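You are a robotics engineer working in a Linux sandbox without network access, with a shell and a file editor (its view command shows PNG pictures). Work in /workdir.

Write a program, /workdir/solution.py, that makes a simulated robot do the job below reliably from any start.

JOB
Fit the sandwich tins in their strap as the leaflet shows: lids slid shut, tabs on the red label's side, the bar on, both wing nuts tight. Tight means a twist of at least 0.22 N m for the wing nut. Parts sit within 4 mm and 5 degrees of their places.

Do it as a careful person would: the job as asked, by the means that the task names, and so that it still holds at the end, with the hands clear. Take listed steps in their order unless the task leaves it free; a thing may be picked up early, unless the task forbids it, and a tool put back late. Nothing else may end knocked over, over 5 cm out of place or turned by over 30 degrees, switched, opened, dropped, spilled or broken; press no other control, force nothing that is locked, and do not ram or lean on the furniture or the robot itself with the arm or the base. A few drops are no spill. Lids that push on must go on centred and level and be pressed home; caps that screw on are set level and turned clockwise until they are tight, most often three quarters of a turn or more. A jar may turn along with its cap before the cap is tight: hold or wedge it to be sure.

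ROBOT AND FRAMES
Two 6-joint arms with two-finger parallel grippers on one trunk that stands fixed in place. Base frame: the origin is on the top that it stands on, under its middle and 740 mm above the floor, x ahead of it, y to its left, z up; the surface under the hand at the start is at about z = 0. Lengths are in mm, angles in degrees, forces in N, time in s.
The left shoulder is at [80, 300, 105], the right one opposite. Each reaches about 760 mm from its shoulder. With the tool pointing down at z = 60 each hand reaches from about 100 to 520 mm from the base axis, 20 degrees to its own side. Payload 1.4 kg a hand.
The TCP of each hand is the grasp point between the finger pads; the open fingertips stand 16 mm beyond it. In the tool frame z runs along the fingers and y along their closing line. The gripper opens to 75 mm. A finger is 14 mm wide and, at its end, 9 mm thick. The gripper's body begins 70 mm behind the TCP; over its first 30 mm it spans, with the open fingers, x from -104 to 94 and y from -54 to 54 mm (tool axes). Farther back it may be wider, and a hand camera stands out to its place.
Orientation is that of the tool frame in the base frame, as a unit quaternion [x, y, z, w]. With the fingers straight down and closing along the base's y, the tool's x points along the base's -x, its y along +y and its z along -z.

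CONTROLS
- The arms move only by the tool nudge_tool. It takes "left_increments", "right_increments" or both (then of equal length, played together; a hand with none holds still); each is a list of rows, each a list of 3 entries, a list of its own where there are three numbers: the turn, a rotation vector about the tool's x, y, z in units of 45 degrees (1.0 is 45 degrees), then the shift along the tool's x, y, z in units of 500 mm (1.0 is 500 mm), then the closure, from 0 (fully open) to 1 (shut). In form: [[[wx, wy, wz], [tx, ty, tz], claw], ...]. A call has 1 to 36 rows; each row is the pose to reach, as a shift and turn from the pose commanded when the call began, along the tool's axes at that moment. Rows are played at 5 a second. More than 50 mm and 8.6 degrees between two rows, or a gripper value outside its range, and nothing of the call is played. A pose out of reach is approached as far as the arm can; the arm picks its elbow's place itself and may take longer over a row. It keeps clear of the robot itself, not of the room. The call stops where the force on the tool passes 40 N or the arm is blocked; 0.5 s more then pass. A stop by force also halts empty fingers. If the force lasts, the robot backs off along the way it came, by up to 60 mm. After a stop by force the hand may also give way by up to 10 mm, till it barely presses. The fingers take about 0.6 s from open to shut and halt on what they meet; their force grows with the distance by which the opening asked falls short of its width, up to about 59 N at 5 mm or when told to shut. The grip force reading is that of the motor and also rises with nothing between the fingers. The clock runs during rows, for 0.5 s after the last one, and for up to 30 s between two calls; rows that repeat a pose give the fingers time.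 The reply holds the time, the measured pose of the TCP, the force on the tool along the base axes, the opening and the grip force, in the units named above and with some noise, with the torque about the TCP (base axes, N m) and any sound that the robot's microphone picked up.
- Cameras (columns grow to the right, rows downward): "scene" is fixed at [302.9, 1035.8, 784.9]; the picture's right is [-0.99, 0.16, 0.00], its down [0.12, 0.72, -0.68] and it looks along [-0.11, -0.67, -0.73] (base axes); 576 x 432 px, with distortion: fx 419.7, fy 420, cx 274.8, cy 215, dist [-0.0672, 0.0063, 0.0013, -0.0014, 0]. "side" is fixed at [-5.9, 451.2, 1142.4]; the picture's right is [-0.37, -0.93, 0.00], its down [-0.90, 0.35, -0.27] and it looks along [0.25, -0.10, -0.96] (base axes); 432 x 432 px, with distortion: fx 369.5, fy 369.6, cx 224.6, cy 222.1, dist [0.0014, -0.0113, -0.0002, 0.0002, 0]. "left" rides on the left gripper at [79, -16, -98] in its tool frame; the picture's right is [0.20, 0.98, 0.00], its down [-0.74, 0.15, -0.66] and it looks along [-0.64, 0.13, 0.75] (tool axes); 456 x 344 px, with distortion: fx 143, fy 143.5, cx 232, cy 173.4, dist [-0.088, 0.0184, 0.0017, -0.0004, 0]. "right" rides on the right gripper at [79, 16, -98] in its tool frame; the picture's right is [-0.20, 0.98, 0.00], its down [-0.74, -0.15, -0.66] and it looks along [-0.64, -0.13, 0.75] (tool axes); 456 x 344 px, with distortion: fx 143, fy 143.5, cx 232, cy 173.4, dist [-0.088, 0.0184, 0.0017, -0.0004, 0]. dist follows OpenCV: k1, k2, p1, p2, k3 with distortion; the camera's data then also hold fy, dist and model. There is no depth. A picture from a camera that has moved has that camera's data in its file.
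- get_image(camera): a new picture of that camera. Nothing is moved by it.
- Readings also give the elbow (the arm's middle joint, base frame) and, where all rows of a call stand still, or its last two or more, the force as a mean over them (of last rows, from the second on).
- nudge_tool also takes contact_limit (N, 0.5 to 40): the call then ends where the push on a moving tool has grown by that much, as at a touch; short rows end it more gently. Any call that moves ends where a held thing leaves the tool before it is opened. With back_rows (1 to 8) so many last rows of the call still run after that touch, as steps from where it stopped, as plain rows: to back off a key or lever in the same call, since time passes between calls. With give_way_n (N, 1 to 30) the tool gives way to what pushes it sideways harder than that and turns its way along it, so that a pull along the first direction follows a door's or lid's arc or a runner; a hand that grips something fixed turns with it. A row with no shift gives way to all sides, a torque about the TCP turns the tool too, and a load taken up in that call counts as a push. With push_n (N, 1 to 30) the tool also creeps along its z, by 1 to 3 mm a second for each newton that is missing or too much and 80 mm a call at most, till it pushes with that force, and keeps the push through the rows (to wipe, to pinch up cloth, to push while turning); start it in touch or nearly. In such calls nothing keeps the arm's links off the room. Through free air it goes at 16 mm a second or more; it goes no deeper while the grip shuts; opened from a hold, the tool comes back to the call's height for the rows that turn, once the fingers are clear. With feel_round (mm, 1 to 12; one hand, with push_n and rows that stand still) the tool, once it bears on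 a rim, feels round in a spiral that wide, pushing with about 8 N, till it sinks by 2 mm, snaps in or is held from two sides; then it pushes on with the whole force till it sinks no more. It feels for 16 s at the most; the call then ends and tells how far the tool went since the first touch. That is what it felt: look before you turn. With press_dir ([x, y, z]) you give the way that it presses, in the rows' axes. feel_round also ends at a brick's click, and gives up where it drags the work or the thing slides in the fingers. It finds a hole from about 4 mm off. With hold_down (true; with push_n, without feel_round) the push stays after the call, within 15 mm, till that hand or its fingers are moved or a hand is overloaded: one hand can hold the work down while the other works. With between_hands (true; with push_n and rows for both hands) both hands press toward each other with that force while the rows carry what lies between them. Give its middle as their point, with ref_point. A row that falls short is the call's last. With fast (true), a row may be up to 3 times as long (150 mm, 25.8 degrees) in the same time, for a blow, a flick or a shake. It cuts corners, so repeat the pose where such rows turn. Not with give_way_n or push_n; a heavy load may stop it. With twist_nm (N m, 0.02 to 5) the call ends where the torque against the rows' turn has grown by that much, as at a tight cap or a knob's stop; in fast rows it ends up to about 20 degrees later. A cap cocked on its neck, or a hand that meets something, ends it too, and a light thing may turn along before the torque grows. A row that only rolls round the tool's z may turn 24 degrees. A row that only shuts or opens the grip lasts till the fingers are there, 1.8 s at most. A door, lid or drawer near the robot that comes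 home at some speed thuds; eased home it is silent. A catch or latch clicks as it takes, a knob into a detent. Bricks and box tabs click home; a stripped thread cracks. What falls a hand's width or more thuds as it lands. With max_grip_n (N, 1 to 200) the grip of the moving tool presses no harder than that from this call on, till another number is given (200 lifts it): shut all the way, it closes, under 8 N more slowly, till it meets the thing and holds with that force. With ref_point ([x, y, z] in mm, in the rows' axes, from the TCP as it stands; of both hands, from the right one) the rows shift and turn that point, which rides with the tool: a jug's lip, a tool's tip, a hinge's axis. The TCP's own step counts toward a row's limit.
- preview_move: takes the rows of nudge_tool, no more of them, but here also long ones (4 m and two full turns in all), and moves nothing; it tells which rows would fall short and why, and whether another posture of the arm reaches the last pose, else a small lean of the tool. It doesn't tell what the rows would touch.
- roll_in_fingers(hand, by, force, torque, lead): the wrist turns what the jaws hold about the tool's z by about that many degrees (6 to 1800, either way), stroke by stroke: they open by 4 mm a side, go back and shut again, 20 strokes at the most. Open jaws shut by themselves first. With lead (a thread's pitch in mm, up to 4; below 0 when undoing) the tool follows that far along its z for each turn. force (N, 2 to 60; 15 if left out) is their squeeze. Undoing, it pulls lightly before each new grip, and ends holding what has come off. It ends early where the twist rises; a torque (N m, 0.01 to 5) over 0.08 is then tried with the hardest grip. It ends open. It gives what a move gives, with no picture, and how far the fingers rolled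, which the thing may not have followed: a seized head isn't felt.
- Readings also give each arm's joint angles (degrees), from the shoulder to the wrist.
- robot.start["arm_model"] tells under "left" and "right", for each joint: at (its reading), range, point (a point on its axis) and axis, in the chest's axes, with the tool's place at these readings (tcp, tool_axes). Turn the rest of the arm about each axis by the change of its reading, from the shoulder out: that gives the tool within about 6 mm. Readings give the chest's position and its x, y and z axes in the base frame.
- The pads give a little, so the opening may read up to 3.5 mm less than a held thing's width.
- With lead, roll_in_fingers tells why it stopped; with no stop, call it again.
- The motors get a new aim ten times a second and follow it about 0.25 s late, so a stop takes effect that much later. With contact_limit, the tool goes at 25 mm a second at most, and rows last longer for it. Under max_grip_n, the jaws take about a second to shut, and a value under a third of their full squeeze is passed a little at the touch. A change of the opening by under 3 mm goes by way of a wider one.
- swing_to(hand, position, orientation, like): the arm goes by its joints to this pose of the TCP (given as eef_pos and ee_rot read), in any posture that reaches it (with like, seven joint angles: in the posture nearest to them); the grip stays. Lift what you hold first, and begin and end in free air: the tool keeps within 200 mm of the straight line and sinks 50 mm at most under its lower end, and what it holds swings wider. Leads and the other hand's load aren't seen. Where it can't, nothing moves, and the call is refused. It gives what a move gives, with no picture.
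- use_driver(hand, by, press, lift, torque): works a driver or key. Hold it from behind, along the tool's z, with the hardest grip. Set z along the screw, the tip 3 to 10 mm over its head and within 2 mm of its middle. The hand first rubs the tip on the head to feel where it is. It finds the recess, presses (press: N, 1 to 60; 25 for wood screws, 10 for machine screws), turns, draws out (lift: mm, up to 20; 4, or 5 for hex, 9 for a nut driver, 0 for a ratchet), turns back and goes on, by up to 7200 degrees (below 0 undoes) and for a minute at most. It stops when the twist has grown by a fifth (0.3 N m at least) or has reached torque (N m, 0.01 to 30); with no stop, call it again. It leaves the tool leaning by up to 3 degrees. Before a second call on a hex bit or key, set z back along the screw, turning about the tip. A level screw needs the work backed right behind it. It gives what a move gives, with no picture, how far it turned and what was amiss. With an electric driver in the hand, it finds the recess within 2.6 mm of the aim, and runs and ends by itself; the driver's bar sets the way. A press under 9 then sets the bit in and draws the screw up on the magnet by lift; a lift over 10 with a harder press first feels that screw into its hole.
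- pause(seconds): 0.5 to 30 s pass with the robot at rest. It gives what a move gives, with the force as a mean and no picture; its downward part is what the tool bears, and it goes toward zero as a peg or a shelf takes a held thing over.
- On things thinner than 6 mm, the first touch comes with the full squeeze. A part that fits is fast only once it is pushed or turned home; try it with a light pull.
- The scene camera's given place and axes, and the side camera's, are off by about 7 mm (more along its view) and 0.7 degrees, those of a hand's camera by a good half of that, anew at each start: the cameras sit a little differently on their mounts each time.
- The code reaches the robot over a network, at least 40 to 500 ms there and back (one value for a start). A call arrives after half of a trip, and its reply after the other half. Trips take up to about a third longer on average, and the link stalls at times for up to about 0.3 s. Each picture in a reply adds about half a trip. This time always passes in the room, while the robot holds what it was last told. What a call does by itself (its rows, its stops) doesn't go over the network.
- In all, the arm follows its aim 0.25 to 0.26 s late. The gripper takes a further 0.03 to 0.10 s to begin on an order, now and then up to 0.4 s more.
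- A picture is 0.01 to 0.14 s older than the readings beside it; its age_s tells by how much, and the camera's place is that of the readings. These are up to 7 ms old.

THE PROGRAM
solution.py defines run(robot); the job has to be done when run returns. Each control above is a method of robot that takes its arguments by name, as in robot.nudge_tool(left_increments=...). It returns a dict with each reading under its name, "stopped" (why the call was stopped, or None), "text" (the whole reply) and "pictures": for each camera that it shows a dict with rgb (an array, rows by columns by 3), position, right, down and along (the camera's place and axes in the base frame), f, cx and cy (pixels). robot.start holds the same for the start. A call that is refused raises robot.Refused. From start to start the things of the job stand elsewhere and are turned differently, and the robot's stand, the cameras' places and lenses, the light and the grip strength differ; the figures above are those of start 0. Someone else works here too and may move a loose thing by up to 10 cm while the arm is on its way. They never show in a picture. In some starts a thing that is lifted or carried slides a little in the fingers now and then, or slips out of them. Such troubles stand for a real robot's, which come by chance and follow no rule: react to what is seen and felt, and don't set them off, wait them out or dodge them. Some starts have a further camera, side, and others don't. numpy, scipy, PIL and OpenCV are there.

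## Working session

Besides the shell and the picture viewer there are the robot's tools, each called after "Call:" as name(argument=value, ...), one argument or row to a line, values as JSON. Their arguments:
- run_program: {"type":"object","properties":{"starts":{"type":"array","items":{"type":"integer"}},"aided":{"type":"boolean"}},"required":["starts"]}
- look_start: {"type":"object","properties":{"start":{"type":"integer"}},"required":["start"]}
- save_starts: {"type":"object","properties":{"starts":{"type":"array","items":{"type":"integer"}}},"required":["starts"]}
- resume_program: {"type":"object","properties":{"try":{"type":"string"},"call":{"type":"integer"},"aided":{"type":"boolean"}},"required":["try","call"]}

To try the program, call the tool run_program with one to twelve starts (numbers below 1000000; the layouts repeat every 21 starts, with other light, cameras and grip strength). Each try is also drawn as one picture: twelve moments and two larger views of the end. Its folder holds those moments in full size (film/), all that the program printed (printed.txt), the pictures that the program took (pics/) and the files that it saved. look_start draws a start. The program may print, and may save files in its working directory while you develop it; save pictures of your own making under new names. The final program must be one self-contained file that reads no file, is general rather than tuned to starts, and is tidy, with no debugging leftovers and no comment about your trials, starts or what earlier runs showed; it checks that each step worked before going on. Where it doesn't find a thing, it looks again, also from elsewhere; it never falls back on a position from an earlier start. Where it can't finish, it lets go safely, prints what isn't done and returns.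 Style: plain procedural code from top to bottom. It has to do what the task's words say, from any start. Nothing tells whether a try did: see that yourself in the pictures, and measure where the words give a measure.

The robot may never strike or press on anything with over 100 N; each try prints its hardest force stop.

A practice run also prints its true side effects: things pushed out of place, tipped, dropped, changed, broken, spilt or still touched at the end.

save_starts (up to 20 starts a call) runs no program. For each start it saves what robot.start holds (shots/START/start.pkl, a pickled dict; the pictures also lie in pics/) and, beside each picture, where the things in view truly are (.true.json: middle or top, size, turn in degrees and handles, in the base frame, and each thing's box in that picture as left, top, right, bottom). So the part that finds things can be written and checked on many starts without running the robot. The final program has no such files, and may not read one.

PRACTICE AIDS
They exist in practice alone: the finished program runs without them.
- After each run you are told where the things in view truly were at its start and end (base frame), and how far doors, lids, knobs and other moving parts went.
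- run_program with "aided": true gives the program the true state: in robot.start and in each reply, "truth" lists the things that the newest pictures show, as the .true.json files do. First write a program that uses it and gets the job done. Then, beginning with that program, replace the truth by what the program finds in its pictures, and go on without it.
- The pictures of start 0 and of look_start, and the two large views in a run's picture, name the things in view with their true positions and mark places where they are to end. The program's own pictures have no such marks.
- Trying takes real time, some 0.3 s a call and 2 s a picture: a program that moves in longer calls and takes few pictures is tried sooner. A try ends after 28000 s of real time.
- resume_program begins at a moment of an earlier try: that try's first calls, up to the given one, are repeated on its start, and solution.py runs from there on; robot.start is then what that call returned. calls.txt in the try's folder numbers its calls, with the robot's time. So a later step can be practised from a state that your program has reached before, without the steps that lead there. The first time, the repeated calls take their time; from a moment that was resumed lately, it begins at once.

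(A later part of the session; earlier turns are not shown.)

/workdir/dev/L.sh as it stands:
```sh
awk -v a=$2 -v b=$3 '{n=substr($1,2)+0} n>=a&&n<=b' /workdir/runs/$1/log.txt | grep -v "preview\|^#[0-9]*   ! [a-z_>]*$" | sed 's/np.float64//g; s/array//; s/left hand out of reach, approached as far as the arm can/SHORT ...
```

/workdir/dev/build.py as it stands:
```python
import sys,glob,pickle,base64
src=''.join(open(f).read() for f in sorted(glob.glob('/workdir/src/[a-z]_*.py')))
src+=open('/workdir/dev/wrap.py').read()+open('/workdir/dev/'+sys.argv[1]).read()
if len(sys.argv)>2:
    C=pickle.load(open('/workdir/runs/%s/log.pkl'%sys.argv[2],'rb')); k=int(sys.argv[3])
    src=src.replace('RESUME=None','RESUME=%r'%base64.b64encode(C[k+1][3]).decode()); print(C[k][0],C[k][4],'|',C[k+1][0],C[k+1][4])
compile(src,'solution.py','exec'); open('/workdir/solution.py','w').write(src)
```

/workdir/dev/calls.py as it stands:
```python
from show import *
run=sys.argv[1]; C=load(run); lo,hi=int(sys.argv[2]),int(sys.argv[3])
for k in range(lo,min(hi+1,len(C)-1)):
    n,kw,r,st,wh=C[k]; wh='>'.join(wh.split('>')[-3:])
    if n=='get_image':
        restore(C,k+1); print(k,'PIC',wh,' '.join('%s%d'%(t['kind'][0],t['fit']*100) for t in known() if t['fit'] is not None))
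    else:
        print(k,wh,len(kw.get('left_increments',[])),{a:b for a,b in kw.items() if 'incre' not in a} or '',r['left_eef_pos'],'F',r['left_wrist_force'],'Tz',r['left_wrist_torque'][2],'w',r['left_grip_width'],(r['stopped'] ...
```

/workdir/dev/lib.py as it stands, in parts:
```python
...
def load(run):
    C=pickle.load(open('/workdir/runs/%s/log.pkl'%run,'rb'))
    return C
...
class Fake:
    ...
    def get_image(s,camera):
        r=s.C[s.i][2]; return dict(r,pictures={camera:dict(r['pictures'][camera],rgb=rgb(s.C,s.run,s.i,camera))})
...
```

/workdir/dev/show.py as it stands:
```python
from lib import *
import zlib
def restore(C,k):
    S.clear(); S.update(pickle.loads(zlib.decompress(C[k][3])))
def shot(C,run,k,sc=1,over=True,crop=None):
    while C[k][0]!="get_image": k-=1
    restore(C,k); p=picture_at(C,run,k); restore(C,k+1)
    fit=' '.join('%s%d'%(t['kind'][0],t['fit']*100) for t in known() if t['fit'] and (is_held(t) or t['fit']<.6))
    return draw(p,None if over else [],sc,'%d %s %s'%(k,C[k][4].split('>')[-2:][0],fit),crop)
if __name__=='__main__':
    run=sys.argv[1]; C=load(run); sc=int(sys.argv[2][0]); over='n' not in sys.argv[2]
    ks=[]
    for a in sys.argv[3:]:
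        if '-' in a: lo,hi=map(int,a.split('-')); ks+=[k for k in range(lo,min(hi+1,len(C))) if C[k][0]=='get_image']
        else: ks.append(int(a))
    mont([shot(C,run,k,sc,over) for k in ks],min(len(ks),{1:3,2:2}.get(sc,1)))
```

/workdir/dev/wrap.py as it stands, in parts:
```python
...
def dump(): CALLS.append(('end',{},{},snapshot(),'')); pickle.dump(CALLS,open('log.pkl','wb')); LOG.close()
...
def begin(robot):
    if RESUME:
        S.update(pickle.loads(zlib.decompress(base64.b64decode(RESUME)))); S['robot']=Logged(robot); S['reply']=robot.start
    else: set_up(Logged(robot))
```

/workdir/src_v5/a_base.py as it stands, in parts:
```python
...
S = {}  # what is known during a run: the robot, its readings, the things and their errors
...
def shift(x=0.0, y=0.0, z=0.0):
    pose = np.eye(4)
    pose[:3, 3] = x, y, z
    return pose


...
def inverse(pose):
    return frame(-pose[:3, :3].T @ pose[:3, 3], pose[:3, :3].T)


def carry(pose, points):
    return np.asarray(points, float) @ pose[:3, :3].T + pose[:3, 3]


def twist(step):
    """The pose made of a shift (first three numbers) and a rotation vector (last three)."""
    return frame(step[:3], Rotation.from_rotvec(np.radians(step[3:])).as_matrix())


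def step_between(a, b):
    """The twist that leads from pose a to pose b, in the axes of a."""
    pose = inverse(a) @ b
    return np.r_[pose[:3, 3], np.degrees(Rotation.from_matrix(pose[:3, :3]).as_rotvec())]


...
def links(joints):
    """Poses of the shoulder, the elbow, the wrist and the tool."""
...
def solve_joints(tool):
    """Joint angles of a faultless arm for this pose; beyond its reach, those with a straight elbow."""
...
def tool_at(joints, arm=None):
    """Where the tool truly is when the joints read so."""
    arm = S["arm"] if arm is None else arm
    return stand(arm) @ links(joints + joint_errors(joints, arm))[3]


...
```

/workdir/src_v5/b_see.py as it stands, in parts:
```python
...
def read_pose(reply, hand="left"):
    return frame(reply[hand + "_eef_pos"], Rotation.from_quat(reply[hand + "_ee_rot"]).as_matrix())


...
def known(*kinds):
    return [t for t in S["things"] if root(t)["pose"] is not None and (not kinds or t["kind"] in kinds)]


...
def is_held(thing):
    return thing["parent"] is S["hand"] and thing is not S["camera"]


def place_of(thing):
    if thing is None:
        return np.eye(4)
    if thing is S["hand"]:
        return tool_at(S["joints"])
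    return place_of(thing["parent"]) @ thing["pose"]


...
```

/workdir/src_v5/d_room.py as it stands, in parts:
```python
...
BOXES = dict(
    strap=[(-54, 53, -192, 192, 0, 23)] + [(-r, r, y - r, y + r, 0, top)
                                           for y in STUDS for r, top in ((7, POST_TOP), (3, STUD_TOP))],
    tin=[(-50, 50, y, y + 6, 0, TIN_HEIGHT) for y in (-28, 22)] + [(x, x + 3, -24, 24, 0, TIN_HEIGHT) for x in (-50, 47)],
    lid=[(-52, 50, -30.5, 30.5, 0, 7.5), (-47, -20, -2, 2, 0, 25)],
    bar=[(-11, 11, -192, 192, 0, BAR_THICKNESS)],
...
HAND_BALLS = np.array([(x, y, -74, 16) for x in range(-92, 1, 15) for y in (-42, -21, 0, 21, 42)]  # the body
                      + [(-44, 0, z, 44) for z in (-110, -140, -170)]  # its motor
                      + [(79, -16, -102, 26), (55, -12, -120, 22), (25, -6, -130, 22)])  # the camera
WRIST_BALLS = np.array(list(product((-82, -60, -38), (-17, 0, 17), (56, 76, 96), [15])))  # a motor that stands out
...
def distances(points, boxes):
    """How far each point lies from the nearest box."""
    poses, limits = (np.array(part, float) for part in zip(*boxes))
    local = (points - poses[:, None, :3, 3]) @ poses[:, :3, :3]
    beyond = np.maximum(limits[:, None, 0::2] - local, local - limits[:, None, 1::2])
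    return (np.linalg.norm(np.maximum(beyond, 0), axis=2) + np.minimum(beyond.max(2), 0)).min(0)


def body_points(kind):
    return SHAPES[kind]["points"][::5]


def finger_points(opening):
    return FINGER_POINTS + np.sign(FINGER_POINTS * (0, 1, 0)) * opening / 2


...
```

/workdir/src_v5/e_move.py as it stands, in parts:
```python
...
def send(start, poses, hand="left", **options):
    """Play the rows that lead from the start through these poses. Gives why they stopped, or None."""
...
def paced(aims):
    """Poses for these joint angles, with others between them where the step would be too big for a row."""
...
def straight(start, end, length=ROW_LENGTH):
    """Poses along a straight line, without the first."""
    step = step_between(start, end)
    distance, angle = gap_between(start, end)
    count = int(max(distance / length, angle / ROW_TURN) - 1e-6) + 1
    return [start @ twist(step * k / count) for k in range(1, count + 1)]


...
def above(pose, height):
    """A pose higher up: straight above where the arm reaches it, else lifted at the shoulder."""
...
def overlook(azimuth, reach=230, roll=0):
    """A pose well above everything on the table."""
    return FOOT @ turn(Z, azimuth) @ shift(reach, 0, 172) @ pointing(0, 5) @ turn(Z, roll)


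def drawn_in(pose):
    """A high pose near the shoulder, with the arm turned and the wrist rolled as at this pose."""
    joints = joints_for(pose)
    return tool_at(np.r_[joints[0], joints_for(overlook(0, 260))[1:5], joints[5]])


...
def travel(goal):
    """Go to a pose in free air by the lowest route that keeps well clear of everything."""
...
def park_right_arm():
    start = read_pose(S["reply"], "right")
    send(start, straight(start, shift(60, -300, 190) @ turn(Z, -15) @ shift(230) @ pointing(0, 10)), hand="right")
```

```bash
cd /workdir; bash dev/L.sh 038_start145 170 260; ls runs/038_start153 runs/038_start153/pics | head -50; cat runs/038_start153/log.txt
```

```text
#174 grip lid [-0.5 -0.9 -1.2  0.2 -0.1 -0.2] 0.84 [-1.3, 1.2, -0.9]
#177 held 60.5 [-0.8 -0.2  0.3  0.1  0.3 -0.3] 0.84
#177 carry lid 20 10 [20, 16, 16, 16, 16, 16, 16, 27, 31, 60, 61]
#189 lid [-93.7   0.   -0.3  -0.1  -0.1   0.2] 0.85 0.86 [0.3, -0.9, 6.2]
#191 lid [-74.8   0.5   1.2  -0.1   1.5  -0. ] 0.84 0.86 [-2.6, 0.0, 3.5]
#193 lid [-50.5   0.3   0.8  -0.2   1.2  -0.1] 0.83 0.86 [-1.9, -0.2, 2.1]
#195 lid [-10.4   1.    0.1  -0.2  -0.1   0.2] 0.84 0.8 [-1.4, -0.1, -0.4]
#197 lid [-0.6  1.6  1.9 -0.1  1.7  0.1] 0.84 None [-4.5, -1.3, -1.3]
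#200 left lid [-1.4  1.3 43.4 -0.1  0.   0. ] 0.84
#200 plan lid 502 [(53, 61, 20, True)]
#201 ROUTE -4.4 [(23.363861690405844), (11.719486564747863)]
#211 grip lid [ 0.3  0.5 -0.3 -0.1 -0.1 -0.1] 0.78 [0.6, 0.6, 0.0]
#214 held 60.2 [ 0.6 -0.  -0.4 -0.2 -0.1  0. ] 0.83
#214 carry lid 8 21 [17, 16, 16, 16, 16]
#218   ! set_down>press stopped in row
#221 plan lid 440 [(5, 61, 5, False)]
#231 grip lid [-0.5  0.6 -0.6 -0.  -0.1  0. ] 0.85 [0.6, -1.0, 1.3]
#234 held 60.1 [ 0.4 -0.1  0.3 -0.1  0.5 -0.1] 0.84
#234 carry lid 23 11 [20, 16, 16, 16, 16, 16, 16, 28, 31, 73, 74, 63]
#237 REFIND strap (([ -0.6, 156.4,   0. ,   0. ,  -0. , -11.3]), (0.79))
#237 SLIP? lid 0.57 0.83 [-3.6  0.2  0.8  0.4 10.8  0.3]
#237 carry lid 16 -3 [70, 69, 70, 35, 19, 25, 40, 59, 61]
#237 ROUTE -4.78 [(0.5242613880183932), (8.181272929385212)]
#239 NO LOW PATH 31.6
#252 lid [-93.4   0.2   0.3   0.1  -0.1  -0. ] 0.84 0.86 [1.2, -0.3, 4.5]
#254 lid [-77.2  -0.4   2.   -0.2   1.9  -0.2] 0.84 0.86 [-2.5, 1.5, 2.9]
#256 lid [-52.7  -0.5   3.7  -0.1   2.4  -0.3] 0.83 0.84 [-2.7, 1.9, 2.4]
#258 lid [-7.3 -0.3  0.8  0.3  0.3 -0.2] 0.82 0.81 [-1.5, 1.6, 0.2]
#260 lid [ 2.1 -0.3  2.5  0.3  1.6 -0.5] 0.82 None [-3.9, 0.2, -1.7]
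runs/038_start153:
calls.txt
film
film.png
log.pkl
log.txt
pics
printed.txt
solution.py

runs/038_start153/pics:
000_left.json
000_left.png
000_right.json
000_right.png
000_scene.json
000_scene.png
000_side.json
000_side.png
005_left.json
005_left.png
007_left.json
007_left.png
009_left.json
009_left.png
012_left.json
012_left.png
014_left.json
014_left.png
016_left.json
016_left.png
019_left.json
019_left.png
021_left.json
021_left.png
024_left.json
024_left.png
026_left.json
026_left.png
028_left.json
028_left.png
031_left.json
031_left.png
034_left.json
034_left.png
036_left.json
036_left.png
038_left.json
038_left.png
041_left.json
```

```bash
cd /workdir/dev; export OMP_NUM_THREADS=1; python calls.py 038_start145 198 240 | cut -c1-220; python show.py 038_start145 1 200 203 214 220 223 231 234 237 239
```

```text
198 leave>let_go>set_opening 4  [316.8, 223.1, 63.8] F [-2.0, 1.2, -1.0] Tz -0.01 w 71.4 
199 slide_lid>leave>move 3  [317.3, 224.8, 100.1] F [0.5, -0.1, -1.6] Tz 0.02 w 71.4 
200 PIC slide_lid>leave>look s67 t84 t85 l81 l78 l83 l84 b83
201 pick>grasp>set_opening 4  [317.4, 225.1, 100.9] F [-0.3, 0.1, -0.5] Tz -0.02 w 74.3 
202 pick>grasp>travel 36  [485.0, 5.8, 89.9] F [1.5, -1.6, 1.7] Tz 0.0 w 74.3 
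203 pick>grasp>travel 4  [482.5, 8.4, 55.0] F [2.2, -1.9, 1.2] Tz 0.0 w 74.3 
204 PIC grasp>locate>look l79 l76 b85
205 pick>grasp>move 1  [485.6, 7.1, 49.3] F [1.3, -0.1, 0.2] Tz 0.01 w 74.3 
206 pick>grasp>ease 3 {'contact_limit': 6.0} [486.6, 6.6, 38.2] F [3.5, -3.1, -0.5] Tz 0.01 w 74.3 
207 PIC pick>grasp>look l79 l74 b85
208 pick>grasp>ease 3 {'contact_limit': 6.0} [485.7, 6.1, 28.6] F [-1.0, 1.1, 0.3] Tz 0.0 w 74.3 
209 PIC pick>grasp>look l76 l71 b85
210 pick>grasp>ease 3 {'contact_limit': 6.0} [484.9, 4.9, 20.8] F [0.6, 0.6, 0.0] Tz 0.03 w 74.3 
211 PIC pick>grasp>look l77 l72 b85
212 grasp>close_on>set_opening 4 {'max_grip_n': 55} [485.2, 5.3, 20.7] F [1.1, -1.4, 2.6] Tz 0.02 w 60.2 
213 fetch>pick>move 2  [485.4, 6.9, 37.6] F [-2.8, 2.2, -1.4] Tz -0.01 w 60.2 
214 PIC pick>see_held>look l82 l72 b86
215 fetch>set_down>carry_low 9  [355.7, -37.0, 39.1] F [1.3, -2.3, -0.1] Tz 0.0 w 60.2 
216 PIC set_down>see_held>look s76 t73 l82 l81 l84 l84
217 fetch>set_down>move 1  [354.3, -35.5, 36.8] F [0.5, -1.5, 0.5] Tz 0.0 w 60.2 
218 fetch>set_down>press 5 {'contact_limit': 7} [354.5, -34.8, 22.1] F [0.4, 0.1, 1.1] Tz -0.02 w 60.2 stopped in row 5 (left hand): the force on the tool changed 
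219 set_down>let_go>set_opening 4  [354.6, -35.5, 22.3] F [0.2, -0.5, 0.5] Tz -0.01 w 71.0 
220 fetch>set_down>move 3  [355.4, -34.1, 59.9] F [-0.4, -1.1, -1.0] Tz 0.03 w 71.0 
221 PIC set_down>locate>look s77 t81 l79 l81 l83 l79 b85 n83
222 pick>grasp>set_opening 4  [355.8, -35.0, 60.9] F [0.2, -0.4, -1.0] Tz 0.02 w 74.1 
223 pick>grasp>travel 5  [362.8, -29.3, 58.0] F [-1.7, 1.4, -1.3] Tz 0.01 w 74.1 
224 PIC grasp>locate>look s79 t82 t85 l85 l81 l82 l80 b85 n78 n80
225 pick>grasp>move 1  [356.7, -29.7, 46.7] F [2.1, -1.9, -0.3] Tz -0.01 w 74.1 
226 pick>grasp>ease 3 {'contact_limit': 6.0} [357.9, -30.8, 38.2] F [-2.3, 2.3, 0.2] Tz 0.0 w 74.1 
227 PIC pick>grasp>look s78 t85 l85 l81 l81 l83 b85 n81
228 pick>grasp>ease 3 {'contact_limit': 6.0} [359.1, -31.4, 27.5] F [0.1, -0.4, 0.9] Tz 0.02 w 74.1 
229 PIC pick>grasp>look s78 t85 l84 l81 l83 l81 b86 n75
230 pick>grasp>ease 2 {'contact_limit': 6.0} [357.7, -31.4, 21.9] F [0.6, -1.0, 1.3] Tz 0.01 w 74.1 
231 PIC pick>grasp>look s78 t84 l85 l81 l84 l83 n80
232 grasp>close_on>set_opening 4 {'max_grip_n': 55} [358.7, -33.6, 21.9] F [-1.9, 1.5, -0.1] Tz 0.03 w 60.1 
233 fetch>pick>move 2  [361.4, -34.3, 42.9] F [0.2, 1.2, -1.5] Tz 0.01 w 60.1 
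234 PIC pick>see_held>look s77 t86 l84 l82 l81 l84 n82
235 start_lid>bring>carry_low 36  [195.3, 267.5, 95.9] F [-3.7, -8.0, 6.8] Tz -0.19 w 60.5 
236 start_lid>bring>carry_low 2  [194.8, 287.1, 84.7] F [-1.4, -10.6, 20.4] Tz -0.33 w 60.5 
237 PIC bring>see_held>look s79 t84 t85 l83 l21 l82 l68 b85 n79 n76
238 bring>carry_low>travel 13  [254.9, 495.2, 89.6] F [-0.7, 0.0, 0.3] Tz 0.01 w 60.5 
239 PIC bring>see_held>look s76 t84 t31 t82 l83 l20 l75 b83 n78
240 bring>carry_low>travel 3  [229.0, 477.7, 80.1] F [1.2, 1.3, 0.3] Tz 0.02 w 60.5 
```

View /workdir/view/a.png

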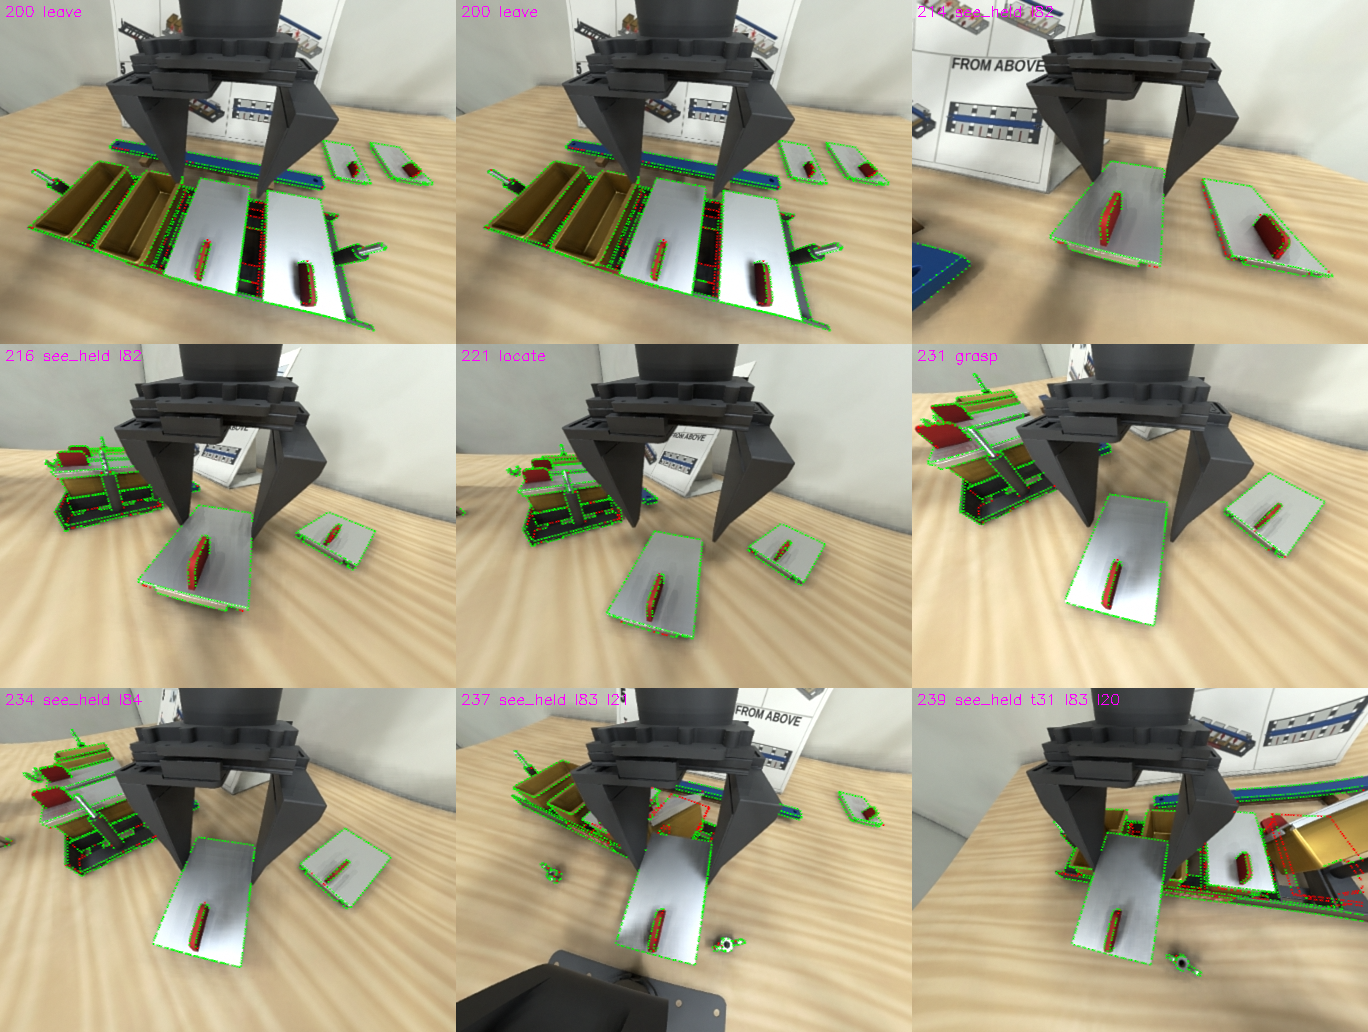

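```bash
cd /workdir/dev; export OMP_NUM_THREADS=1; cat > t44.py <<'E'
from show import *
run=sys.argv[1]; C=load(run)
for k in map(int,sys.argv[2:]):
    restore(C,k); named=[(t['kind'],i,(place_of(t),l)) for t in known(*BOXES) if not is_held(t) for i,l in enumerate(BOXES[t['kind']])]
    held=[t for t in known() if is_held(t)]
    o=last if C[k][4]==C[k-1][4] and len(C[k-1][1].get('left_increments',[]))==36 else links(S['aim'])[3]; rows=C[k][1]['left_increments']
    st=inverse(place_of(S['strap']))
    for i,r in enumerate(rows):
        last=o@twist(np.r_[np.array(r[1])*500,np.array(r[0])*45]); j=solve_joints(last); T=tool_at(j); wr=links(solve_joints(T))[2]
        sets=[('F',finger_points(S['width']),T,0),('H',HAND_BALLS[:,:3],T,HAND_BALLS[:,3]),('W',WRIST_BALLS[:,:3],wr,WRIST_BALLS[:,3])]+[('L',carry(t['pose'],body_points(t['kind'])),T,0) for t in held]
        out=[]
        for n,pts,P,rad in sets:
            ds=[(distances(carry(P,pts),[b])-rad,kind,ii) for kind,ii,b in named]; d,kind,ii=min(ds,key=lambda e:e[0].min())
            if d.min()<25: out.append('%s%s-%s%d=%.0f'%(n,pts[d.argmin()].round().astype(int),kind,ii,d.min()))
        print(k,i,(st@T)[:3,3].round(),j.round(),*out)
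E
python t44.py 038_start145 235 236 | sed -n 8,40p
```

```text
235 7 [  10. -297.   37.] [46. 33. 83. 64. 84. 82.]
235 8 [  -2. -295.   37.] [47. 31. 86. 63. 84. 83.]
235 9 [ -14. -293.   37.] [49. 29. 89. 62. 84. 83.]
235 10 [ -27. -289.   37.] [50. 26. 92. 61. 84. 83.] F[-70  56 -40]-strap2=19
235 11 [ -40. -284.   37.] [51. 24. 96. 60. 84. 83.] F[-70  56 -49]-strap2=16 H[-92  42 -74]-strap2=19
235 12 [ -50. -278.   38.] [51. 22. 99. 59. 84. 82.] F[-70  56 -49]-strap2=16 H[-92  42 -74]-strap2=14
235 13 [ -60. -271.   37.] [ 52.  20. 102.  58.  84.  81.] F[-70  51 -36]-strap2=21 H[-92  42 -74]-strap2=12
235 14 [ -70. -266.   38.] [ 53.  18. 104.  57.  85.  81.] F[-33  42   4]-strap0=24 H[-92  42 -74]-strap2=12
235 15 [ -80. -259.   37.] [ 54.  16. 107.  57.  85.  81.] F[-33  42   4]-strap0=24 H[-92  42 -74]-strap2=14
235 16 [ -87. -252.   38.] [ 54.  14. 110.  56.  85.  81.] F[-70  56 -36]-lid0=24 H[-92  21 -74]-strap2=14 L[-35  31  10]-strap0=24
235 17 [ -94. -245.   37.] [ 54.  12. 112.  56.  85.  80.] F[-70  56 -36]-lid0=19 H[-92  21 -74]-strap2=16 L[-35  31  10]-strap0=25
235 18 [-102. -237.   37.] [ 54.  10. 114.  55.  85.  79.] F[-70  56 -36]-lid0=19 H[-92   0 -74]-strap2=17
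235 19 [-109. -230.   37.] [ 55.   8. 116.  55.  85.  79.] F[-70  51 -36]-lid0=20 H[-92   0 -74]-strap2=18
235 20 [-112. -221.   37.] [ 54.   6. 119.  55.  85.  78.] F[-70  35 -36]-lid0=20 H[-92   0 -74]-strap2=19
235 21 [-116. -212.   37.] [ 54.   5. 121.  55.  85.  77.] F[-70  31 -36]-lid0=19 H[-92 -21 -74]-strap2=18
235 22 [-120. -203.   37.] [ 53.   3. 123.  55.  85.  76.] F[-70  31 -36]-lid0=21 H[-92 -21 -74]-strap2=19
235 23 [-124. -194.   37.] [ 53.   1. 125.  55.  85.  75.] F[-70  31 -36]-lid0=23 H[-92 -42 -74]-strap2=19
235 24 [-133. -175.   37.] [ 52.  -3. 128.  56.  85.  72.] H[-92  21 -74]-lid1=19
235 25 [-135. -155.   37.] [ 49.  -6. 131.  56.  85.  68.] F[-70 -31 -36]-lid0=19 H[-92   0 -74]-lid1=19
235 26 [-137. -135.   50.] [ 46. -10. 132.  60.  85.  63.] F[-7 40 16]-nut1=24
235 27 [-133. -111.   52.] [ 41. -13. 134.  62.  86.  56.] F[-70 -35 -36]-lid1=15 L[-7 31 18]-nut1=14
235 28 [-129.  -88.   52.] [ 35. -15. 135.  63.  86.  49.] F[-70 -51 -36]-lid1=12 L[ 8 25 20]-nut1=12
235 29 [-122.  -79.   65.] [ 31. -15. 132.  66.  86.  44.] F[-52 -49 -15]-lid1=15 L[23 31 21]-nut1=24
235 30 [-116.  -69.   77.] [ 28. -15. 130.  69.  87.  40.] F[-52 -49 -15]-lid1=23
235 31 [-109.  -59.   85.] [ 25. -15. 127.  71.  87.  36.]
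235 32 [-103.  -49.   94.] [ 21. -14. 125.  73.  87.  32.] L[-35  -4  10]-lid1=24
235 33 [-90. -29.  94.] [ 16. -12. 124.  73.  88.  23.] F[-33 -31   4]-lid1=22 L[-35 -19  10]-lid1=12
235 34 [-87.  -6.  94.] [ 10. -12. 124.  73.  89.  15.] F[-33 -42   4]-lid1=16 L[-33 -30  11]-lid1=13
235 35 [-83.  17.  94.] [  4. -11. 123.  73.  90.   7.] F[-33 -42   4]-lid1=23 L[-26 -26  17]-lid0=23
236 0 [-78.  41.  81.] [ -2.  -9. 125.  70.  90.  -1.] F[-33 -42   4]-lid0=22 L[-26 -26  17]-tin0=12
236 1 [-78.  41.  80.] [ -2.  -9. 125.  70.  90.  -1.] F[-33 -42   4]-lid0=20 L[-26 -26  17]-tin0=11
```

```bash
cd /workdir; grep -vc preview runs/038_start145/calls.txt; grep -v preview runs/038_start145/calls.txt | sed -n '232,238p' | cut -c1-140; cat dev/y9.py | head -30; python - <<'E'
import pickle
C=pickle.load(open('/workdir/runs/038_start145/log.pkl','rb'))
print(C[235][2]['text']); print(C[234][2]['clock'],C[235][2]['clock'])
E
```

```text
435
388 420.5 s nudge_tool
389 421.6 s nudge_tool
390 421.8 s get_image
391 431.6 s nudge_tool
392 432.7 s nudge_tool
393 432.9 s get_image
394 443.2 s nudge_tool
# practice: bar and nuts only; find out how much twist the grip can pass on
def tighten_nut(nut, stud):
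    limit, grips = plan_strokes(nut, stud)
    running = []; rounds=0
    for _ in range(24):
        SQUEEZE['nut']=50 if stud<0 else 200
        if not any(regrip_nut(nut, stud, limit, grips) for _ in range(3)):
            break
        held, height = S["hold"]["held"], place_of(nut)[2, 3] - .8
        resists = rounds or follow(arc(stud, held, height, roll_at(stud, here()), -limit, 6), twist_nm=.2)
        if not resists:
            running.append(S["reply"]["left_wrist_torque"][Z])
        else:
            axis, tool, twists, rolls = shift(*on(S["strap"], y=stud)[:2, 3]), here(), [0], [roll_at(stud,here())]
            for angle in np.arange(4, 46, 3):
                follow([axis @ turn(Z, -angle) @ inverse(axis) @ tool] * 3, in_touch=True)
                twists.append(S["reply"]["left_wrist_torque"][Z] - np.median(running)); rolls.append(roll_at(stud,here()))
                if twists[-1] < max(twists) - .07 or twists[-1]>.55: break
            say('WRING',SQUEEZE['nut'],S['reply']['left_grasp_force'],S['reply']['left_wrist_force'],' '.join('%.0f:%.2f'%x for x in zip(rolls,twists)))
            rounds+=1
        leave_on_stud(nut, stud)
        if rounds==3: break
    SQUEEZE['nut']=50
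    move(above(here(), HOVER["nut"])); look(); say('tight', step_between(np.eye(4), nut['pose']), nut['fit'])
    return True
def run(robot):
    begin(robot)
    try:
        park_right_arm(); travel(SURVEY[0]); calibrate_camera(); search_table()
        S["rests"] = [place_of(bar) for bar in known("bar")]
clock: 431.6
left_eef_pos: [195.3, 267.5, 95.9]
left_ee_rot: [-0.044, 0.995, -0.039, -0.083]
left_wrist_force: [-3.7, -8.0, 6.8]
left_wrist_torque: [0.17, -0.24, -0.19]
left_grip_width: 60.5
left_grasp_force: 59.3
left_joint angles: [4.1, -11.3, 0.0, 123.9, 76.4, 84.5, 8.7]
left_elbow: [29.3, 302.9, 364.6]
right_eef_pos: [281.6, -359.6, 188.3]
right_ee_rot: [0.132, 0.987, -0.012, 0.087]
right_wrist_force: [0.1, 0.1, 0.1]
right_wrist_torque: [-0.01, 0.03, 0.05]
right_grip_width: 75.0
right_grasp_force: 0.0
right_joint angles: [-15.0, -7.2, 0.0, 95.9, 81.2, 90.0, 0.1]
right_elbow: [48.1, -296.4, 368.1]
left joints allow a turn about the tool's z of: [140.0, -120.0]
chest position: [-0.1, 0.1, 104.9]
chest axes: [[1.0, 0.0, 0.0001], [0.0, 1.0, 0.0001], [-0.0001, -0.0001, 1.0]]Traceback (most recent call last):
  File "<stdin>", line 3, in <module>
KeyError: 'clock'
```

```bash
cd /workdir; python - <<'E'
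import pickle
C=pickle.load(open('/workdir/runs/038_start145/log.pkl','rb'))
rows=[[[float(x) for x in r[0]],[float(x) for x in r[1]],float(r[2])] for r in C[235][1]['left_increments']]
open('dev/y14.py','w').write('''
ROWS=%r
def run(robot):
    begin(robot)
    try:
        print(robot.preview_move(left_increments=ROWS)["text"][:900])
        o=links(S["aim"])[3]; poses=[o@twist(np.r_[np.array(r[1])*500,np.array(r[0])*45]) for r in ROWS]
        last=o; i=0
        for n in (10,14,18,22,24,26,27,28,29,30,32,34,36):
            send(last,poses[i:n]); last=poses[n-1]; i=n
            r=S["reply"]; print(n,step_between(last,read_pose(r)),r["left_wrist_force"],r["left_wrist_torque"])
            S["robot"].get_image(camera="left")
            if n in (24,27,29,32): S["robot"].get_image(camera="scene")
    finally: dump()
'''%rows)
E
python dev/build.py y14.py 038_start145 234
```

```text
get_image complete>slide_lid>start_lid>bring>fetch>pick>see_held>look | nudge_tool complete>slide_lid>start_lid>bring>carry_low
```

Call:
resume_program(
  try="038_start145",
  call=390,
)

```text
start 145: the program ran to its end; ended at 426 s after 31 calls; force stops 0; side effects: none; picture: runs/039_start145/film.png
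truly, at the start (base frame, mm): tin strap middle [293.0, 263.0, 39.0], turned -91.0 degrees; sandwich tin middle [212.0, 542.0, 24.0], turned -88.0 degrees; sliding lid middle [233.0, 1.0, 13.0], turned -102.0 degrees; sandwich tin middle [218.0, 675.0, 24.0], turned -116.0 degrees; sliding lid middle [212.0, -135.0, 13.0], turned -88.0 degrees; sandwich tin middle [344.0, 534.0, 24.0], turned -69.0 degrees; sliding lid middle [475.0, 8.0, 13.0], turned -92.0 degrees; sandwich tin middle [384.0, 649.0, 24.0], turned -59.0 degrees; sliding lid middle [494.0, -105.0, 13.0], turned -93.0 degrees; locking bar middle [404.0, 270.0, 18.0], turned -93.0 degrees; wing nut middle [173.0, 453.0, 11.0], turned -120.0 degrees; wing nut middle [146.0, 209.0, 11.0], turned -65.0 degrees; bar rest middle [404.0, 270.0, 7.0], turned -93.0 degrees; tin strap leaflet middle [581.0, 297.0, 133.0], turned -92.0 degrees
truly, at the end (base frame, mm): tin strap middle [293.0, 263.0, 39.0], turned -91.0 degrees; sandwich tin middle [290.0, 140.0, 27.0], turned -91.0 degrees; sliding lid middle [233.0, 1.0, 13.0], turned -102.0 degrees; sandwich tin middle [292.0, 305.0, 37.0], turned 89.0 degrees; sliding lid middle [212.0, -135.0, 13.0], turned -88.0 degrees; sandwich tin middle [292.0, 223.0, 27.0], turned -91.0 degrees; sliding lid middle [475.0, 8.0, 13.0], turned -92.0 degrees; sandwich tin middle [296.0, 383.0, 34.0], turned -91.0 degrees; sliding lid middle [494.0, -105.0, 13.0], turned -93.0 degrees; locking bar middle [404.0, 270.0, 18.0], turned -93.0 degrees; wing nut middle [173.0, 453.0, 11.0], turned -120.0 degrees; wing nut middle [146.0, 209.0, 11.0], turned -65.0 degrees; bar rest middle [404.0, 270.0, 7.0], turned -93.0 degrees; tin strap leaflet middle [581.0, 297.0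, 133.0], turned -92.0 degrees
left hand would fall short: row 11, 12, 13, 14, 15, 16, 17, 18, 19, 20, 21, 22, 23, 24, 25, 26, 27, 28, 30, 31, 32, 33, 34, 35, 36 (row 11: joint 4 at its end (1 is at the shoulder); short by 14.0 mm and 1.0 degrees; no clear posture reaches the last pose from here; it does with the tool turned by [15.0, -2.0, -2.0] degrees about the base axes)
10 [ -82.4  308.9 -112.3  -12.1   -4.9   11. ] [-0.1, -1.7, 0.8] [0.01, 0.0, -0.01]
14 [ -83.9  278.9 -110.2  -11.7   -4.4    7.2] [0.6, -0.9, 0.8] [0.01, -0.01, -0.03]
18 [ -86.   246.3 -108.9  -11.2   -4.1    4.1] [0.3, -0.7, 0.6] [-0.01, -0.02, 0.04]
22 [ -79.4  215.7 -107.5  -11.2   -3.9    1.6] [-1.1, -0.6, 0.6] [0.01, 0.0, 0.01]
24 [ -78.8  217.1 -109.1  -10.8   -3.5    1.8] [0.4, -0.1, -0.8] [-0.02, -0.02, 0.03]
26 [ -63.4  181.8 -105.8  -10.1   -3.3   -1.4] [0.3, 0.2, 1.2] [-0.01, -0.01, -0.04]
27 [-53.7 166.3 -92.8 -10.2  -3.   -3.2] [-0.1, -0.3, -0.8] [0.01, 0.0, 0.0]
28 [-48.  167.9 -97.7 -10.4  -3.2  -3.2] [0.9, -0.9, -0.4] [0.03, -0.01, 0.04]
29 [ -39.7  169.6 -101.5  -10.3   -2.7   -3.4] [-1.2, 0.2, -1.6] [-0.04, -0.03, -0.02]
30 [-35.3 167.4 -96.6 -10.5  -2.8  -3.5] [-0.5, -1.0, -1.2] [-0.01, -0.03, 0.01]
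32 [-17.3 153.2 -75.3 -10.3  -2.6  -5. ] [-0.2, -0.5, -0.6] [0.03, -0.03, -0.02]
34 [ 12.8 132.  -66.7  -9.8  -2.7  -8.5] [-0.4, 0.0, -1.0] [0.01, 0.02, 0.01]
36 [ 33.1 129.8 -73.4  -9.7  -1.8  -8.4] [-0.4, 0.3, -0.5] [0.03, 0.02, 0.03]
```

```bash
cd /workdir; head -5 runs/039_start145/calls.txt; wc -l runs/039_start145/calls.txt runs/038_start145/calls.txt; tail -3 runs/039_start145/calls.txt; sed -n '386,392p' runs/038_start145/calls.txt; python - <<'E'
import pickle
C=pickle.load(open('/workdir/runs/039_start145/log.pkl','rb'))
print(C[0][2]['text'][:400])
C=pickle.load(open('/workdir/runs/038_start145/log.pkl','rb'))
print(C[233][2]['clock'],C[233][2]['left_eef_pos'])
E
```

```text
1 1.6 s nudge_tool
2 4.6 s nudge_tool
3 6.5 s nudge_tool
4 6.6 s get_image
5 8.7 s nudge_tool
  421 runs/039_start145/calls.txt
  591 runs/038_start145/calls.txt
 1012 total
419 424.9 s get_image
420 426.1 s nudge_tool
421 426.3 s get_image
386 417.9 s nudge_tool
387 418.1 s get_image
388 420.5 s nudge_tool
389 421.6 s nudge_tool
390 421.8 s get_image
391 431.6 s nudge_tool
392 432.7 s nudge_tool
taken
421.6 [361.4, -34.3, 42.9]
```

```bash
cd /workdir; python - <<'E'
import pickle,sys
sys.path.insert(0,'dev')
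from show import *
C=load('038_start145'); restore(C,235)
rows=[[[float(x) for x in r[0]],[float(x) for x in r[1]],0.2] for r in C[235][1]['left_increments']]
open('dev/y14.py','w').write('''
ROWS=%r
AIM=%r
def run(robot):
    begin(robot)
    try:
        park_right_arm()
        o=links(np.array(AIM))[3]; s=read_pose(S["reply"]); high=shift(z=120)@o
        S["grip"]=.2
        send(s,straight(s,high)+straight(high,o))
        print(step_between(o,read_pose(S["reply"])))
        print(robot.preview_move(left_increments=ROWS)["text"][:900])
        poses=[o@twist(np.r_[np.array(r[1])*500,np.array(r[0])*45]) for r in ROWS]
        last=o; i=0
        for n in (10,14,18,22,24,26,27,28,29,30,32,34,36):
            send(last,poses[i:n]); last=poses[n-1]; i=n
            r=S["reply"]; print(n,step_between(last,read_pose(r)),r["left_wrist_force"],r["left_wrist_torque"])
            if n in (14,24,27,29): S["robot"].get_image(camera="scene")
    finally: dump()
'''%(rows,[float(x) for x in S['aim']]))
E
python dev/build.py y14.py
```

```text
(no output)
```

Call:
run_program(
  starts=[145],
)

```text
start 145: the program ran to its end; ended at 20 s after 20 calls; force stops 0; side effects: none; picture: runs/040_start145/film.png
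truly, at the start (base frame, mm): tin strap middle [293.0, 263.0, 39.0], turned -91.0 degrees; sandwich tin middle [212.0, 542.0, 24.0], turned -88.0 degrees; sliding lid middle [233.0, 1.0, 13.0], turned -102.0 degrees; sandwich tin middle [218.0, 675.0, 24.0], turned -116.0 degrees; sliding lid middle [212.0, -135.0, 13.0], turned -88.0 degrees; sandwich tin middle [344.0, 534.0, 24.0], turned -69.0 degrees; sliding lid middle [475.0, 8.0, 13.0], turned -92.0 degrees; sandwich tin middle [384.0, 649.0, 24.0], turned -59.0 degrees; sliding lid middle [494.0, -105.0, 13.0], turned -93.0 degrees; locking bar middle [404.0, 270.0, 18.0], turned -93.0 degrees; wing nut middle [173.0, 453.0, 11.0], turned -120.0 degrees; wing nut middle [146.0, 209.0, 11.0], turned -65.0 degrees; bar rest middle [404.0, 270.0, 7.0], turned -93.0 degrees; tin strap leaflet middle [581.0, 297.0, 133.0], turned -92.0 degrees
truly, at the end (base frame, mm): tin strap middle [293.0, 263.0, 39.0], turned -91.0 degrees; sandwich tin middle [212.0, 542.0, 24.0], turned -88.0 degrees; sliding lid middle [233.0, 1.0, 13.0], turned -102.0 degrees; sandwich tin middle [218.0, 675.0, 24.0], turned -116.0 degrees; sliding lid middle [212.0, -135.0, 13.0], turned -88.0 degrees; sandwich tin middle [344.0, 534.0, 24.0], turned -69.0 degrees; sliding lid middle [475.0, 8.0, 13.0], turned -92.0 degrees; sandwich tin middle [384.0, 649.0, 24.0], turned -59.0 degrees; sliding lid middle [494.0, -105.0, 13.0], turned -93.0 degrees; locking bar middle [404.0, 270.0, 18.0], turned -93.0 degrees; wing nut middle [173.0, 453.0, 11.0], turned -120.0 degrees; wing nut middle [146.0, 209.0, 11.0], turned -65.0 degrees; bar rest middle [404.0, 270.0, 7.0], turned -93.0 degrees; tin strap leaflet middle [581.0, 297.0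, 133.0], turned -92.0 degrees
[-121.9  118.6 -118.    -1.4   -3.8   22.7]
left hand would fall short: row 32, 33, 34, 35, 36 (row 32: joint 4 at its end (1 is at the shoulder); short by 13.0 mm and 0.0 degrees; no clear posture reaches the last pose from here; it does with the tool turned by [14.0, -5.0, -1.0] degrees about the base axes)
10 [-131.1  157.5 -112.2   -1.7   -3.3   22.2] [1.9, -0.4, 0.8] [0.02, 0.04, -0.02]
14 [-135.4  176.4 -111.8   -1.7   -3.3   22. ] [1.6, -0.4, 0.7] [-0.05, 0.01, 0.01]
18 [-143.   187.8 -110.1   -1.8   -3.6   21.9] [0.6, -1.0, 0.2] [-0.03, -0.03, 0.02]
22 [-147.7  194.6 -109.4   -1.9   -3.7   22. ] [0.3, 0.0, 0.4] [-0.01, 0.01, 0.04]
24 [-152.1  196.4 -110.2   -1.9   -3.6   21.7] [-0.1, -1.0, -0.5] [0.03, -0.01, 0.04]
26 [-154.2  202.2 -110.6   -2.1   -3.9   21.9] [-0.7, 0.2, -0.4] [0.04, 0.03, 0.04]
27 [-155.1  206.3 -109.1   -2.3   -4.1   21.7] [-1.1, -0.8, -2.7] [0.0, -0.05, 0.04]
28 [-158.3  205.5 -110.1   -2.3   -4.    21.8] [0.2, -0.6, 0.2] [-0.01, 0.02, 0.05]
29 [-157.2  205.2 -111.2   -2.5   -4.2   21.6] [-1.4, -0.6, -0.7] [0.0, -0.01, 0.0]
30 [-155.6  202.7 -111.6   -2.6   -4.1   21.5] [-2.2, -1.2, -1.3] [0.0, -0.06, 0.01]
32 [-148.4  195.7 -105.7   -2.7   -4.4   21.8] [-2.4, -1.7, 0.0] [0.02, 0.0, 0.02]
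34 [-115.2  179.5  -95.5   -2.5   -4.6   18.1] [-1.6, -1.5, -1.2] [0.01, -0.02, 0.01]
36 [-95.9 153.4 -94.4  -2.7  -5.1  15.3] [-1.1, -0.8, -0.4] [0.01, 0.0, 0.03]
```

```bash
cd /workdir/dev; cat ../runs/040_start145/log.txt | cut -c1-250 | head; python - <<'E'
import pickle
C=pickle.load(open('/workdir/runs/040_start145/log.pkl','rb'))
for c in C[:6]: print(c[0],len(c[1].get('left_increments',[])),c[2].get('left_eef_pos'),c[2].get('left_ee_rot'),c[2].get('stopped'))
E
grep -n "AIM=" ../solution.py; cat lib.py | head -30
```

```text
#2   !  left hand out of reach, approached as far as the arm can: row 5 (row 5: joint 4 at its end (1 is at the shoulder); short by 12.0 mm and 1.0 degrees)
#17   !  left hand out of reach, approached as far as the arm can: row 2 (row 2: joint 4 at its end (1 is at the shoulder); short by 9.0 mm and 0.0 degrees)
#18   !  left hand out of reach, approached as far as the arm can: row 1 (row 1: joint 4 at its end (1 is at the shoulder); short by 12.0 mm and 0.0 degrees)
#19   !  left hand out of reach, approached as far as the arm can: row 1 (row 1: joint 4 at its end (1 is at the shoulder); short by 11.0 mm and 1.0 degrees)
start 0 [398.7, 297.2, 132.1] [-0.002, 1.0, -0.003, 0.003] None
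nudge_tool 0 [398.7, 296.9, 132.1] [-0.002, 1.0, -0.003, 0.003] None
nudge_tool 14 [379.9, 144.4, 145.9] [-0.168, 0.986, -0.016, -0.018] None
nudge_tool 10 [300.0, 180.0, 135.9] [-0.103, 0.995, -0.011, -0.015] None
nudge_tool 4 [264.7, 217.9, 135.4] [-0.064, 0.998, -0.009, -0.013] None
get_image 0 None None None
1962:AIM=[40.09191100567824, 42.96019157498605, 65.12644405045339, 71.75488184844303, 83.20035383125352, 82.1508159441267]
import sys,pickle,time,glob,os,json
for f in sorted(glob.glob('/workdir/src/[a-z]_*.py')): exec(compile(open(f).read(),f,'exec'))
np.set_printoptions(precision=2,suppress=True,linewidth=200)
def load(run):
    C=pickle.load(open('/workdir/runs/%s/log.pkl'%run,'rb'))
    return C
def rgb(C,run,i,cam='left'):
    fs=sorted(glob.glob('/workdir/runs/%s/pics/*_%s.png'%(run,cam)),key=lambda f:int(os.path.basename(f).split('_')[0]))
    idx=[k for k,c in enumerate(C) if c[0]=='get_image' and c[1]['camera']==cam]
    return cv2.imread(fs[len(fs)-len(idx)+idx.index(i)])[...,::-1].copy()
class Fake:
    def __init__(s,C,run): s.C=C; s.run=run; s.start=C[0][2]; s.i=0
    def get_image(s,camera):
        r=s.C[s.i][2]; return dict(r,pictures={camera:dict(r['pictures'][camera],rgb=rgb(s.C,s.run,s.i,camera))})
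def picture_at(C,run,i):
    S['robot']=Fake(C,run); S['robot'].i=i
    S['width']=[c[2]['left_grip_width'] for c in C[:i] if 'left_grip_width' in c[2]][-1]
    S['reply']=[c[2] for c in C[:i] if 'left_eef_pos' in c[2]][-1]; S.setdefault('mounts',[])
    return take_picture()
def mont(ims,cols,out='a'):
    h=max(i.shape[0] for i in ims); w=max(i.shape[1] for i in ims)
    ims=[cv2.copyMakeBorder(i,0,h-i.shape[0],0,w-i.shape[1],0) for i in ims]
    while len(ims)%cols: ims.append(np.zeros_like(ims[0]))
    cv2.imwrite('/workdir/view/'+out+'.png',np.vstack([np.hstack(ims[r:r+cols]) for r in range(0,len(ims),cols)]))
def draw(pic,things=None,sc=2,name=None,crop=None):
    im=cv2.resize(np.ascontiguousarray(pic['rgb'][...,::-1]),None,fx=sc,fy=sc,interpolation=cv2.INTER_CUBIC)
    things=known(*SHAPES) if things is None else things
    if things:
        S['joints']=pic['joints']; E=expected_edges(pic,things)
        if len(E['owner']):
```

```bash
cd /workdir; python - <<'E'
s=open('dev/y14.py').read()
s=s.replace('''        send(s,straight(s,high)+straight(high,o))
''','''        travel(overlook(0)); travel(drawn_in(o)); travel(above(o,60))
        send(links(S["aim"])[3],paced([np.array(AIM)]))
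''')
open('dev/y14.py','w').write(s)
E
python dev/build.py y14.py
```

```text
(no output)
```

Call:
run_program(
  starts=[145],
)

```text
start 145: the program ran to its end; ended at 30 s after 23 calls; force stops 0; side effects: none; picture: runs/041_start145/film.png
truly, at the start (base frame, mm): tin strap middle [293.0, 263.0, 39.0], turned -91.0 degrees; sandwich tin middle [212.0, 542.0, 24.0], turned -88.0 degrees; sliding lid middle [233.0, 1.0, 13.0], turned -102.0 degrees; sandwich tin middle [218.0, 675.0, 24.0], turned -116.0 degrees; sliding lid middle [212.0, -135.0, 13.0], turned -88.0 degrees; sandwich tin middle [344.0, 534.0, 24.0], turned -69.0 degrees; sliding lid middle [475.0, 8.0, 13.0], turned -92.0 degrees; sandwich tin middle [384.0, 649.0, 24.0], turned -59.0 degrees; sliding lid middle [494.0, -105.0, 13.0], turned -93.0 degrees; locking bar middle [404.0, 270.0, 18.0], turned -93.0 degrees; wing nut middle [173.0, 453.0, 11.0], turned -120.0 degrees; wing nut middle [146.0, 209.0, 11.0], turned -65.0 degrees; bar rest middle [404.0, 270.0, 7.0], turned -93.0 degrees; tin strap leaflet middle [581.0, 297.0, 133.0], turned -92.0 degrees
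truly, at the end (base frame, mm): tin strap middle [281.0, 283.0, 39.0], turned -95.0 degrees; sandwich tin middle [212.0, 542.0, 24.0], turned -88.0 degrees; sliding lid middle [228.0, 15.0, 13.0], turned -116.0 degrees; sandwich tin middle [218.0, 675.0, 24.0], turned -116.0 degrees; sliding lid middle [212.0, -135.0, 13.0], turned -88.0 degrees; sandwich tin middle [344.0, 534.0, 24.0], turned -69.0 degrees; sliding lid middle [475.0, 8.0, 13.0], turned -92.0 degrees; sandwich tin middle [384.0, 649.0, 24.0], turned -59.0 degrees; sliding lid middle [494.0, -105.0, 13.0], turned -93.0 degrees; locking bar middle [404.0, 270.0, 18.0], turned -93.0 degrees; wing nut middle [173.0, 453.0, 11.0], turned -120.0 degrees; wing nut middle [146.0, 209.0, 11.0], turned -65.0 degrees; bar rest middle [404.0, 270.0, 7.0], turned -93.0 degrees; tin strap leaflet middle [581.0, 297.0, 133.0], turned -92.0 degrees
[ 1.1  0.5 -0.1  0.1  0.   0. ]
every row is in reach
10 [ 0.2  0.9  1.  -0.4  0.4 -0.1] [1.4, -1.7, -0.1] [0.02, -0.01, -0.02]
14 [-2.5 -9.2 -0.6  2.2 -0.5  0.5] [3.3, -4.1, 2.1] [0.28, -0.03, -0.26]
18 [ -0.8 -14.1  -0.7   3.3  -0.1   1.5] [1.7, -4.2, 0.0] [0.16, -0.04, -0.29]
22 [ 1.9 -2.2 -0.2  0.5  0.4 -0.1] [-0.1, 0.3, 0.0] [-0.03, 0.0, 0.01]
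24 [ 1.5 -1.4  0.2  0.3  0.5 -0.4] [0.6, -1.2, -0.6] [0.01, -0.01, 0.01]
26 [ 1.1 -1.5  2.   0.1  0.3 -0.4] [0.6, -1.2, 0.4] [-0.01, 0.01, -0.04]
27 [ 0.8 -2.5  2.5  0.2  0.3 -0.1] [-1.4, 0.9, -0.5] [-0.05, 0.03, 0.02]
28 [-0.2 -3.7  2.1  0.5  0.4 -0.3] [1.0, -1.2, -0.1] [-0.02, -0.02, 0.02]
29 [ 0.4 -1.3  3.3  0.5  0.3  0. ] [1.7, -0.6, 0.4] [0.01, -0.02, -0.03]
30 [ 1.  -1.2  3.   0.4  0.3 -0.3] [-0.7, -0.4, -0.1] [-0.01, 0.01, 0.0]
32 [ 0.2 -1.   1.5  0.6  0.3 -0.4] [-0.9, 1.0, -0.7] [-0.04, -0.01, 0.04]
34 [-0.2 -1.4  3.4  0.4  0.3 -0. ] [-1.0, -0.1, -1.0] [-0.02, 0.02, -0.01]
36 [-1.1 -0.8  1.6  0.4 -0.  -0.3] [-0.9, -0.3, -1.1] [-0.04, -0.02, 0.04]
```

```bash
cd /workdir/runs/041_start145; ls pics | tr '\n' ' '; cat calls.txt | tr '\n' ';'; python - <<'E'
import cv2,glob,numpy as np
fs=sorted(glob.glob('pics/*_scene.png'))
ims=[cv2.resize(cv2.imread(f)[60:300,200:480],None,fx=2.4,fy=2.4,interpolation=cv2.INTER_CUBIC) for f in fs[1:5]]
cv2.imwrite('/workdir/view/a.png',np.vstack([np.hstack(ims[:2]),np.hstack(ims[2:])]))
E
```

```text
000_left.json 000_left.png 000_right.json 000_right.png 000_scene.json 000_scene.png 000_side.json 000_side.png 011_scene.json 011_scene.png 015_scene.json 015_scene.png 018_scene.json 018_scene.png 021_scene.json 021_scene.png 1 1.7 s nudge_tool;2 4.7 s nudge_tool;3 8.1 s nudge_tool;4 11.4 s nudge_tool;5 12.9 s nudge_tool;6 13.1 s preview_move;7 15.8 s nudge_tool;8 17.2 s nudge_tool;9 17.4 s get_image;10 19.0 s nudge_tool;11 20.4 s nudge_tool;12 21.5 s nudge_tool;13 21.7 s get_image;14 22.9 s nudge_tool;15 23.8 s nudge_tool;16 23.9 s get_image;17 24.9 s nudge_tool;18 25.9 s nudge_tool;19 26.0 s get_image;20 27.0 s nudge_tool;21 28.1 s nudge_tool;22 29.1 s nudge_tool;23 30.2 s nudge_tool;
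```

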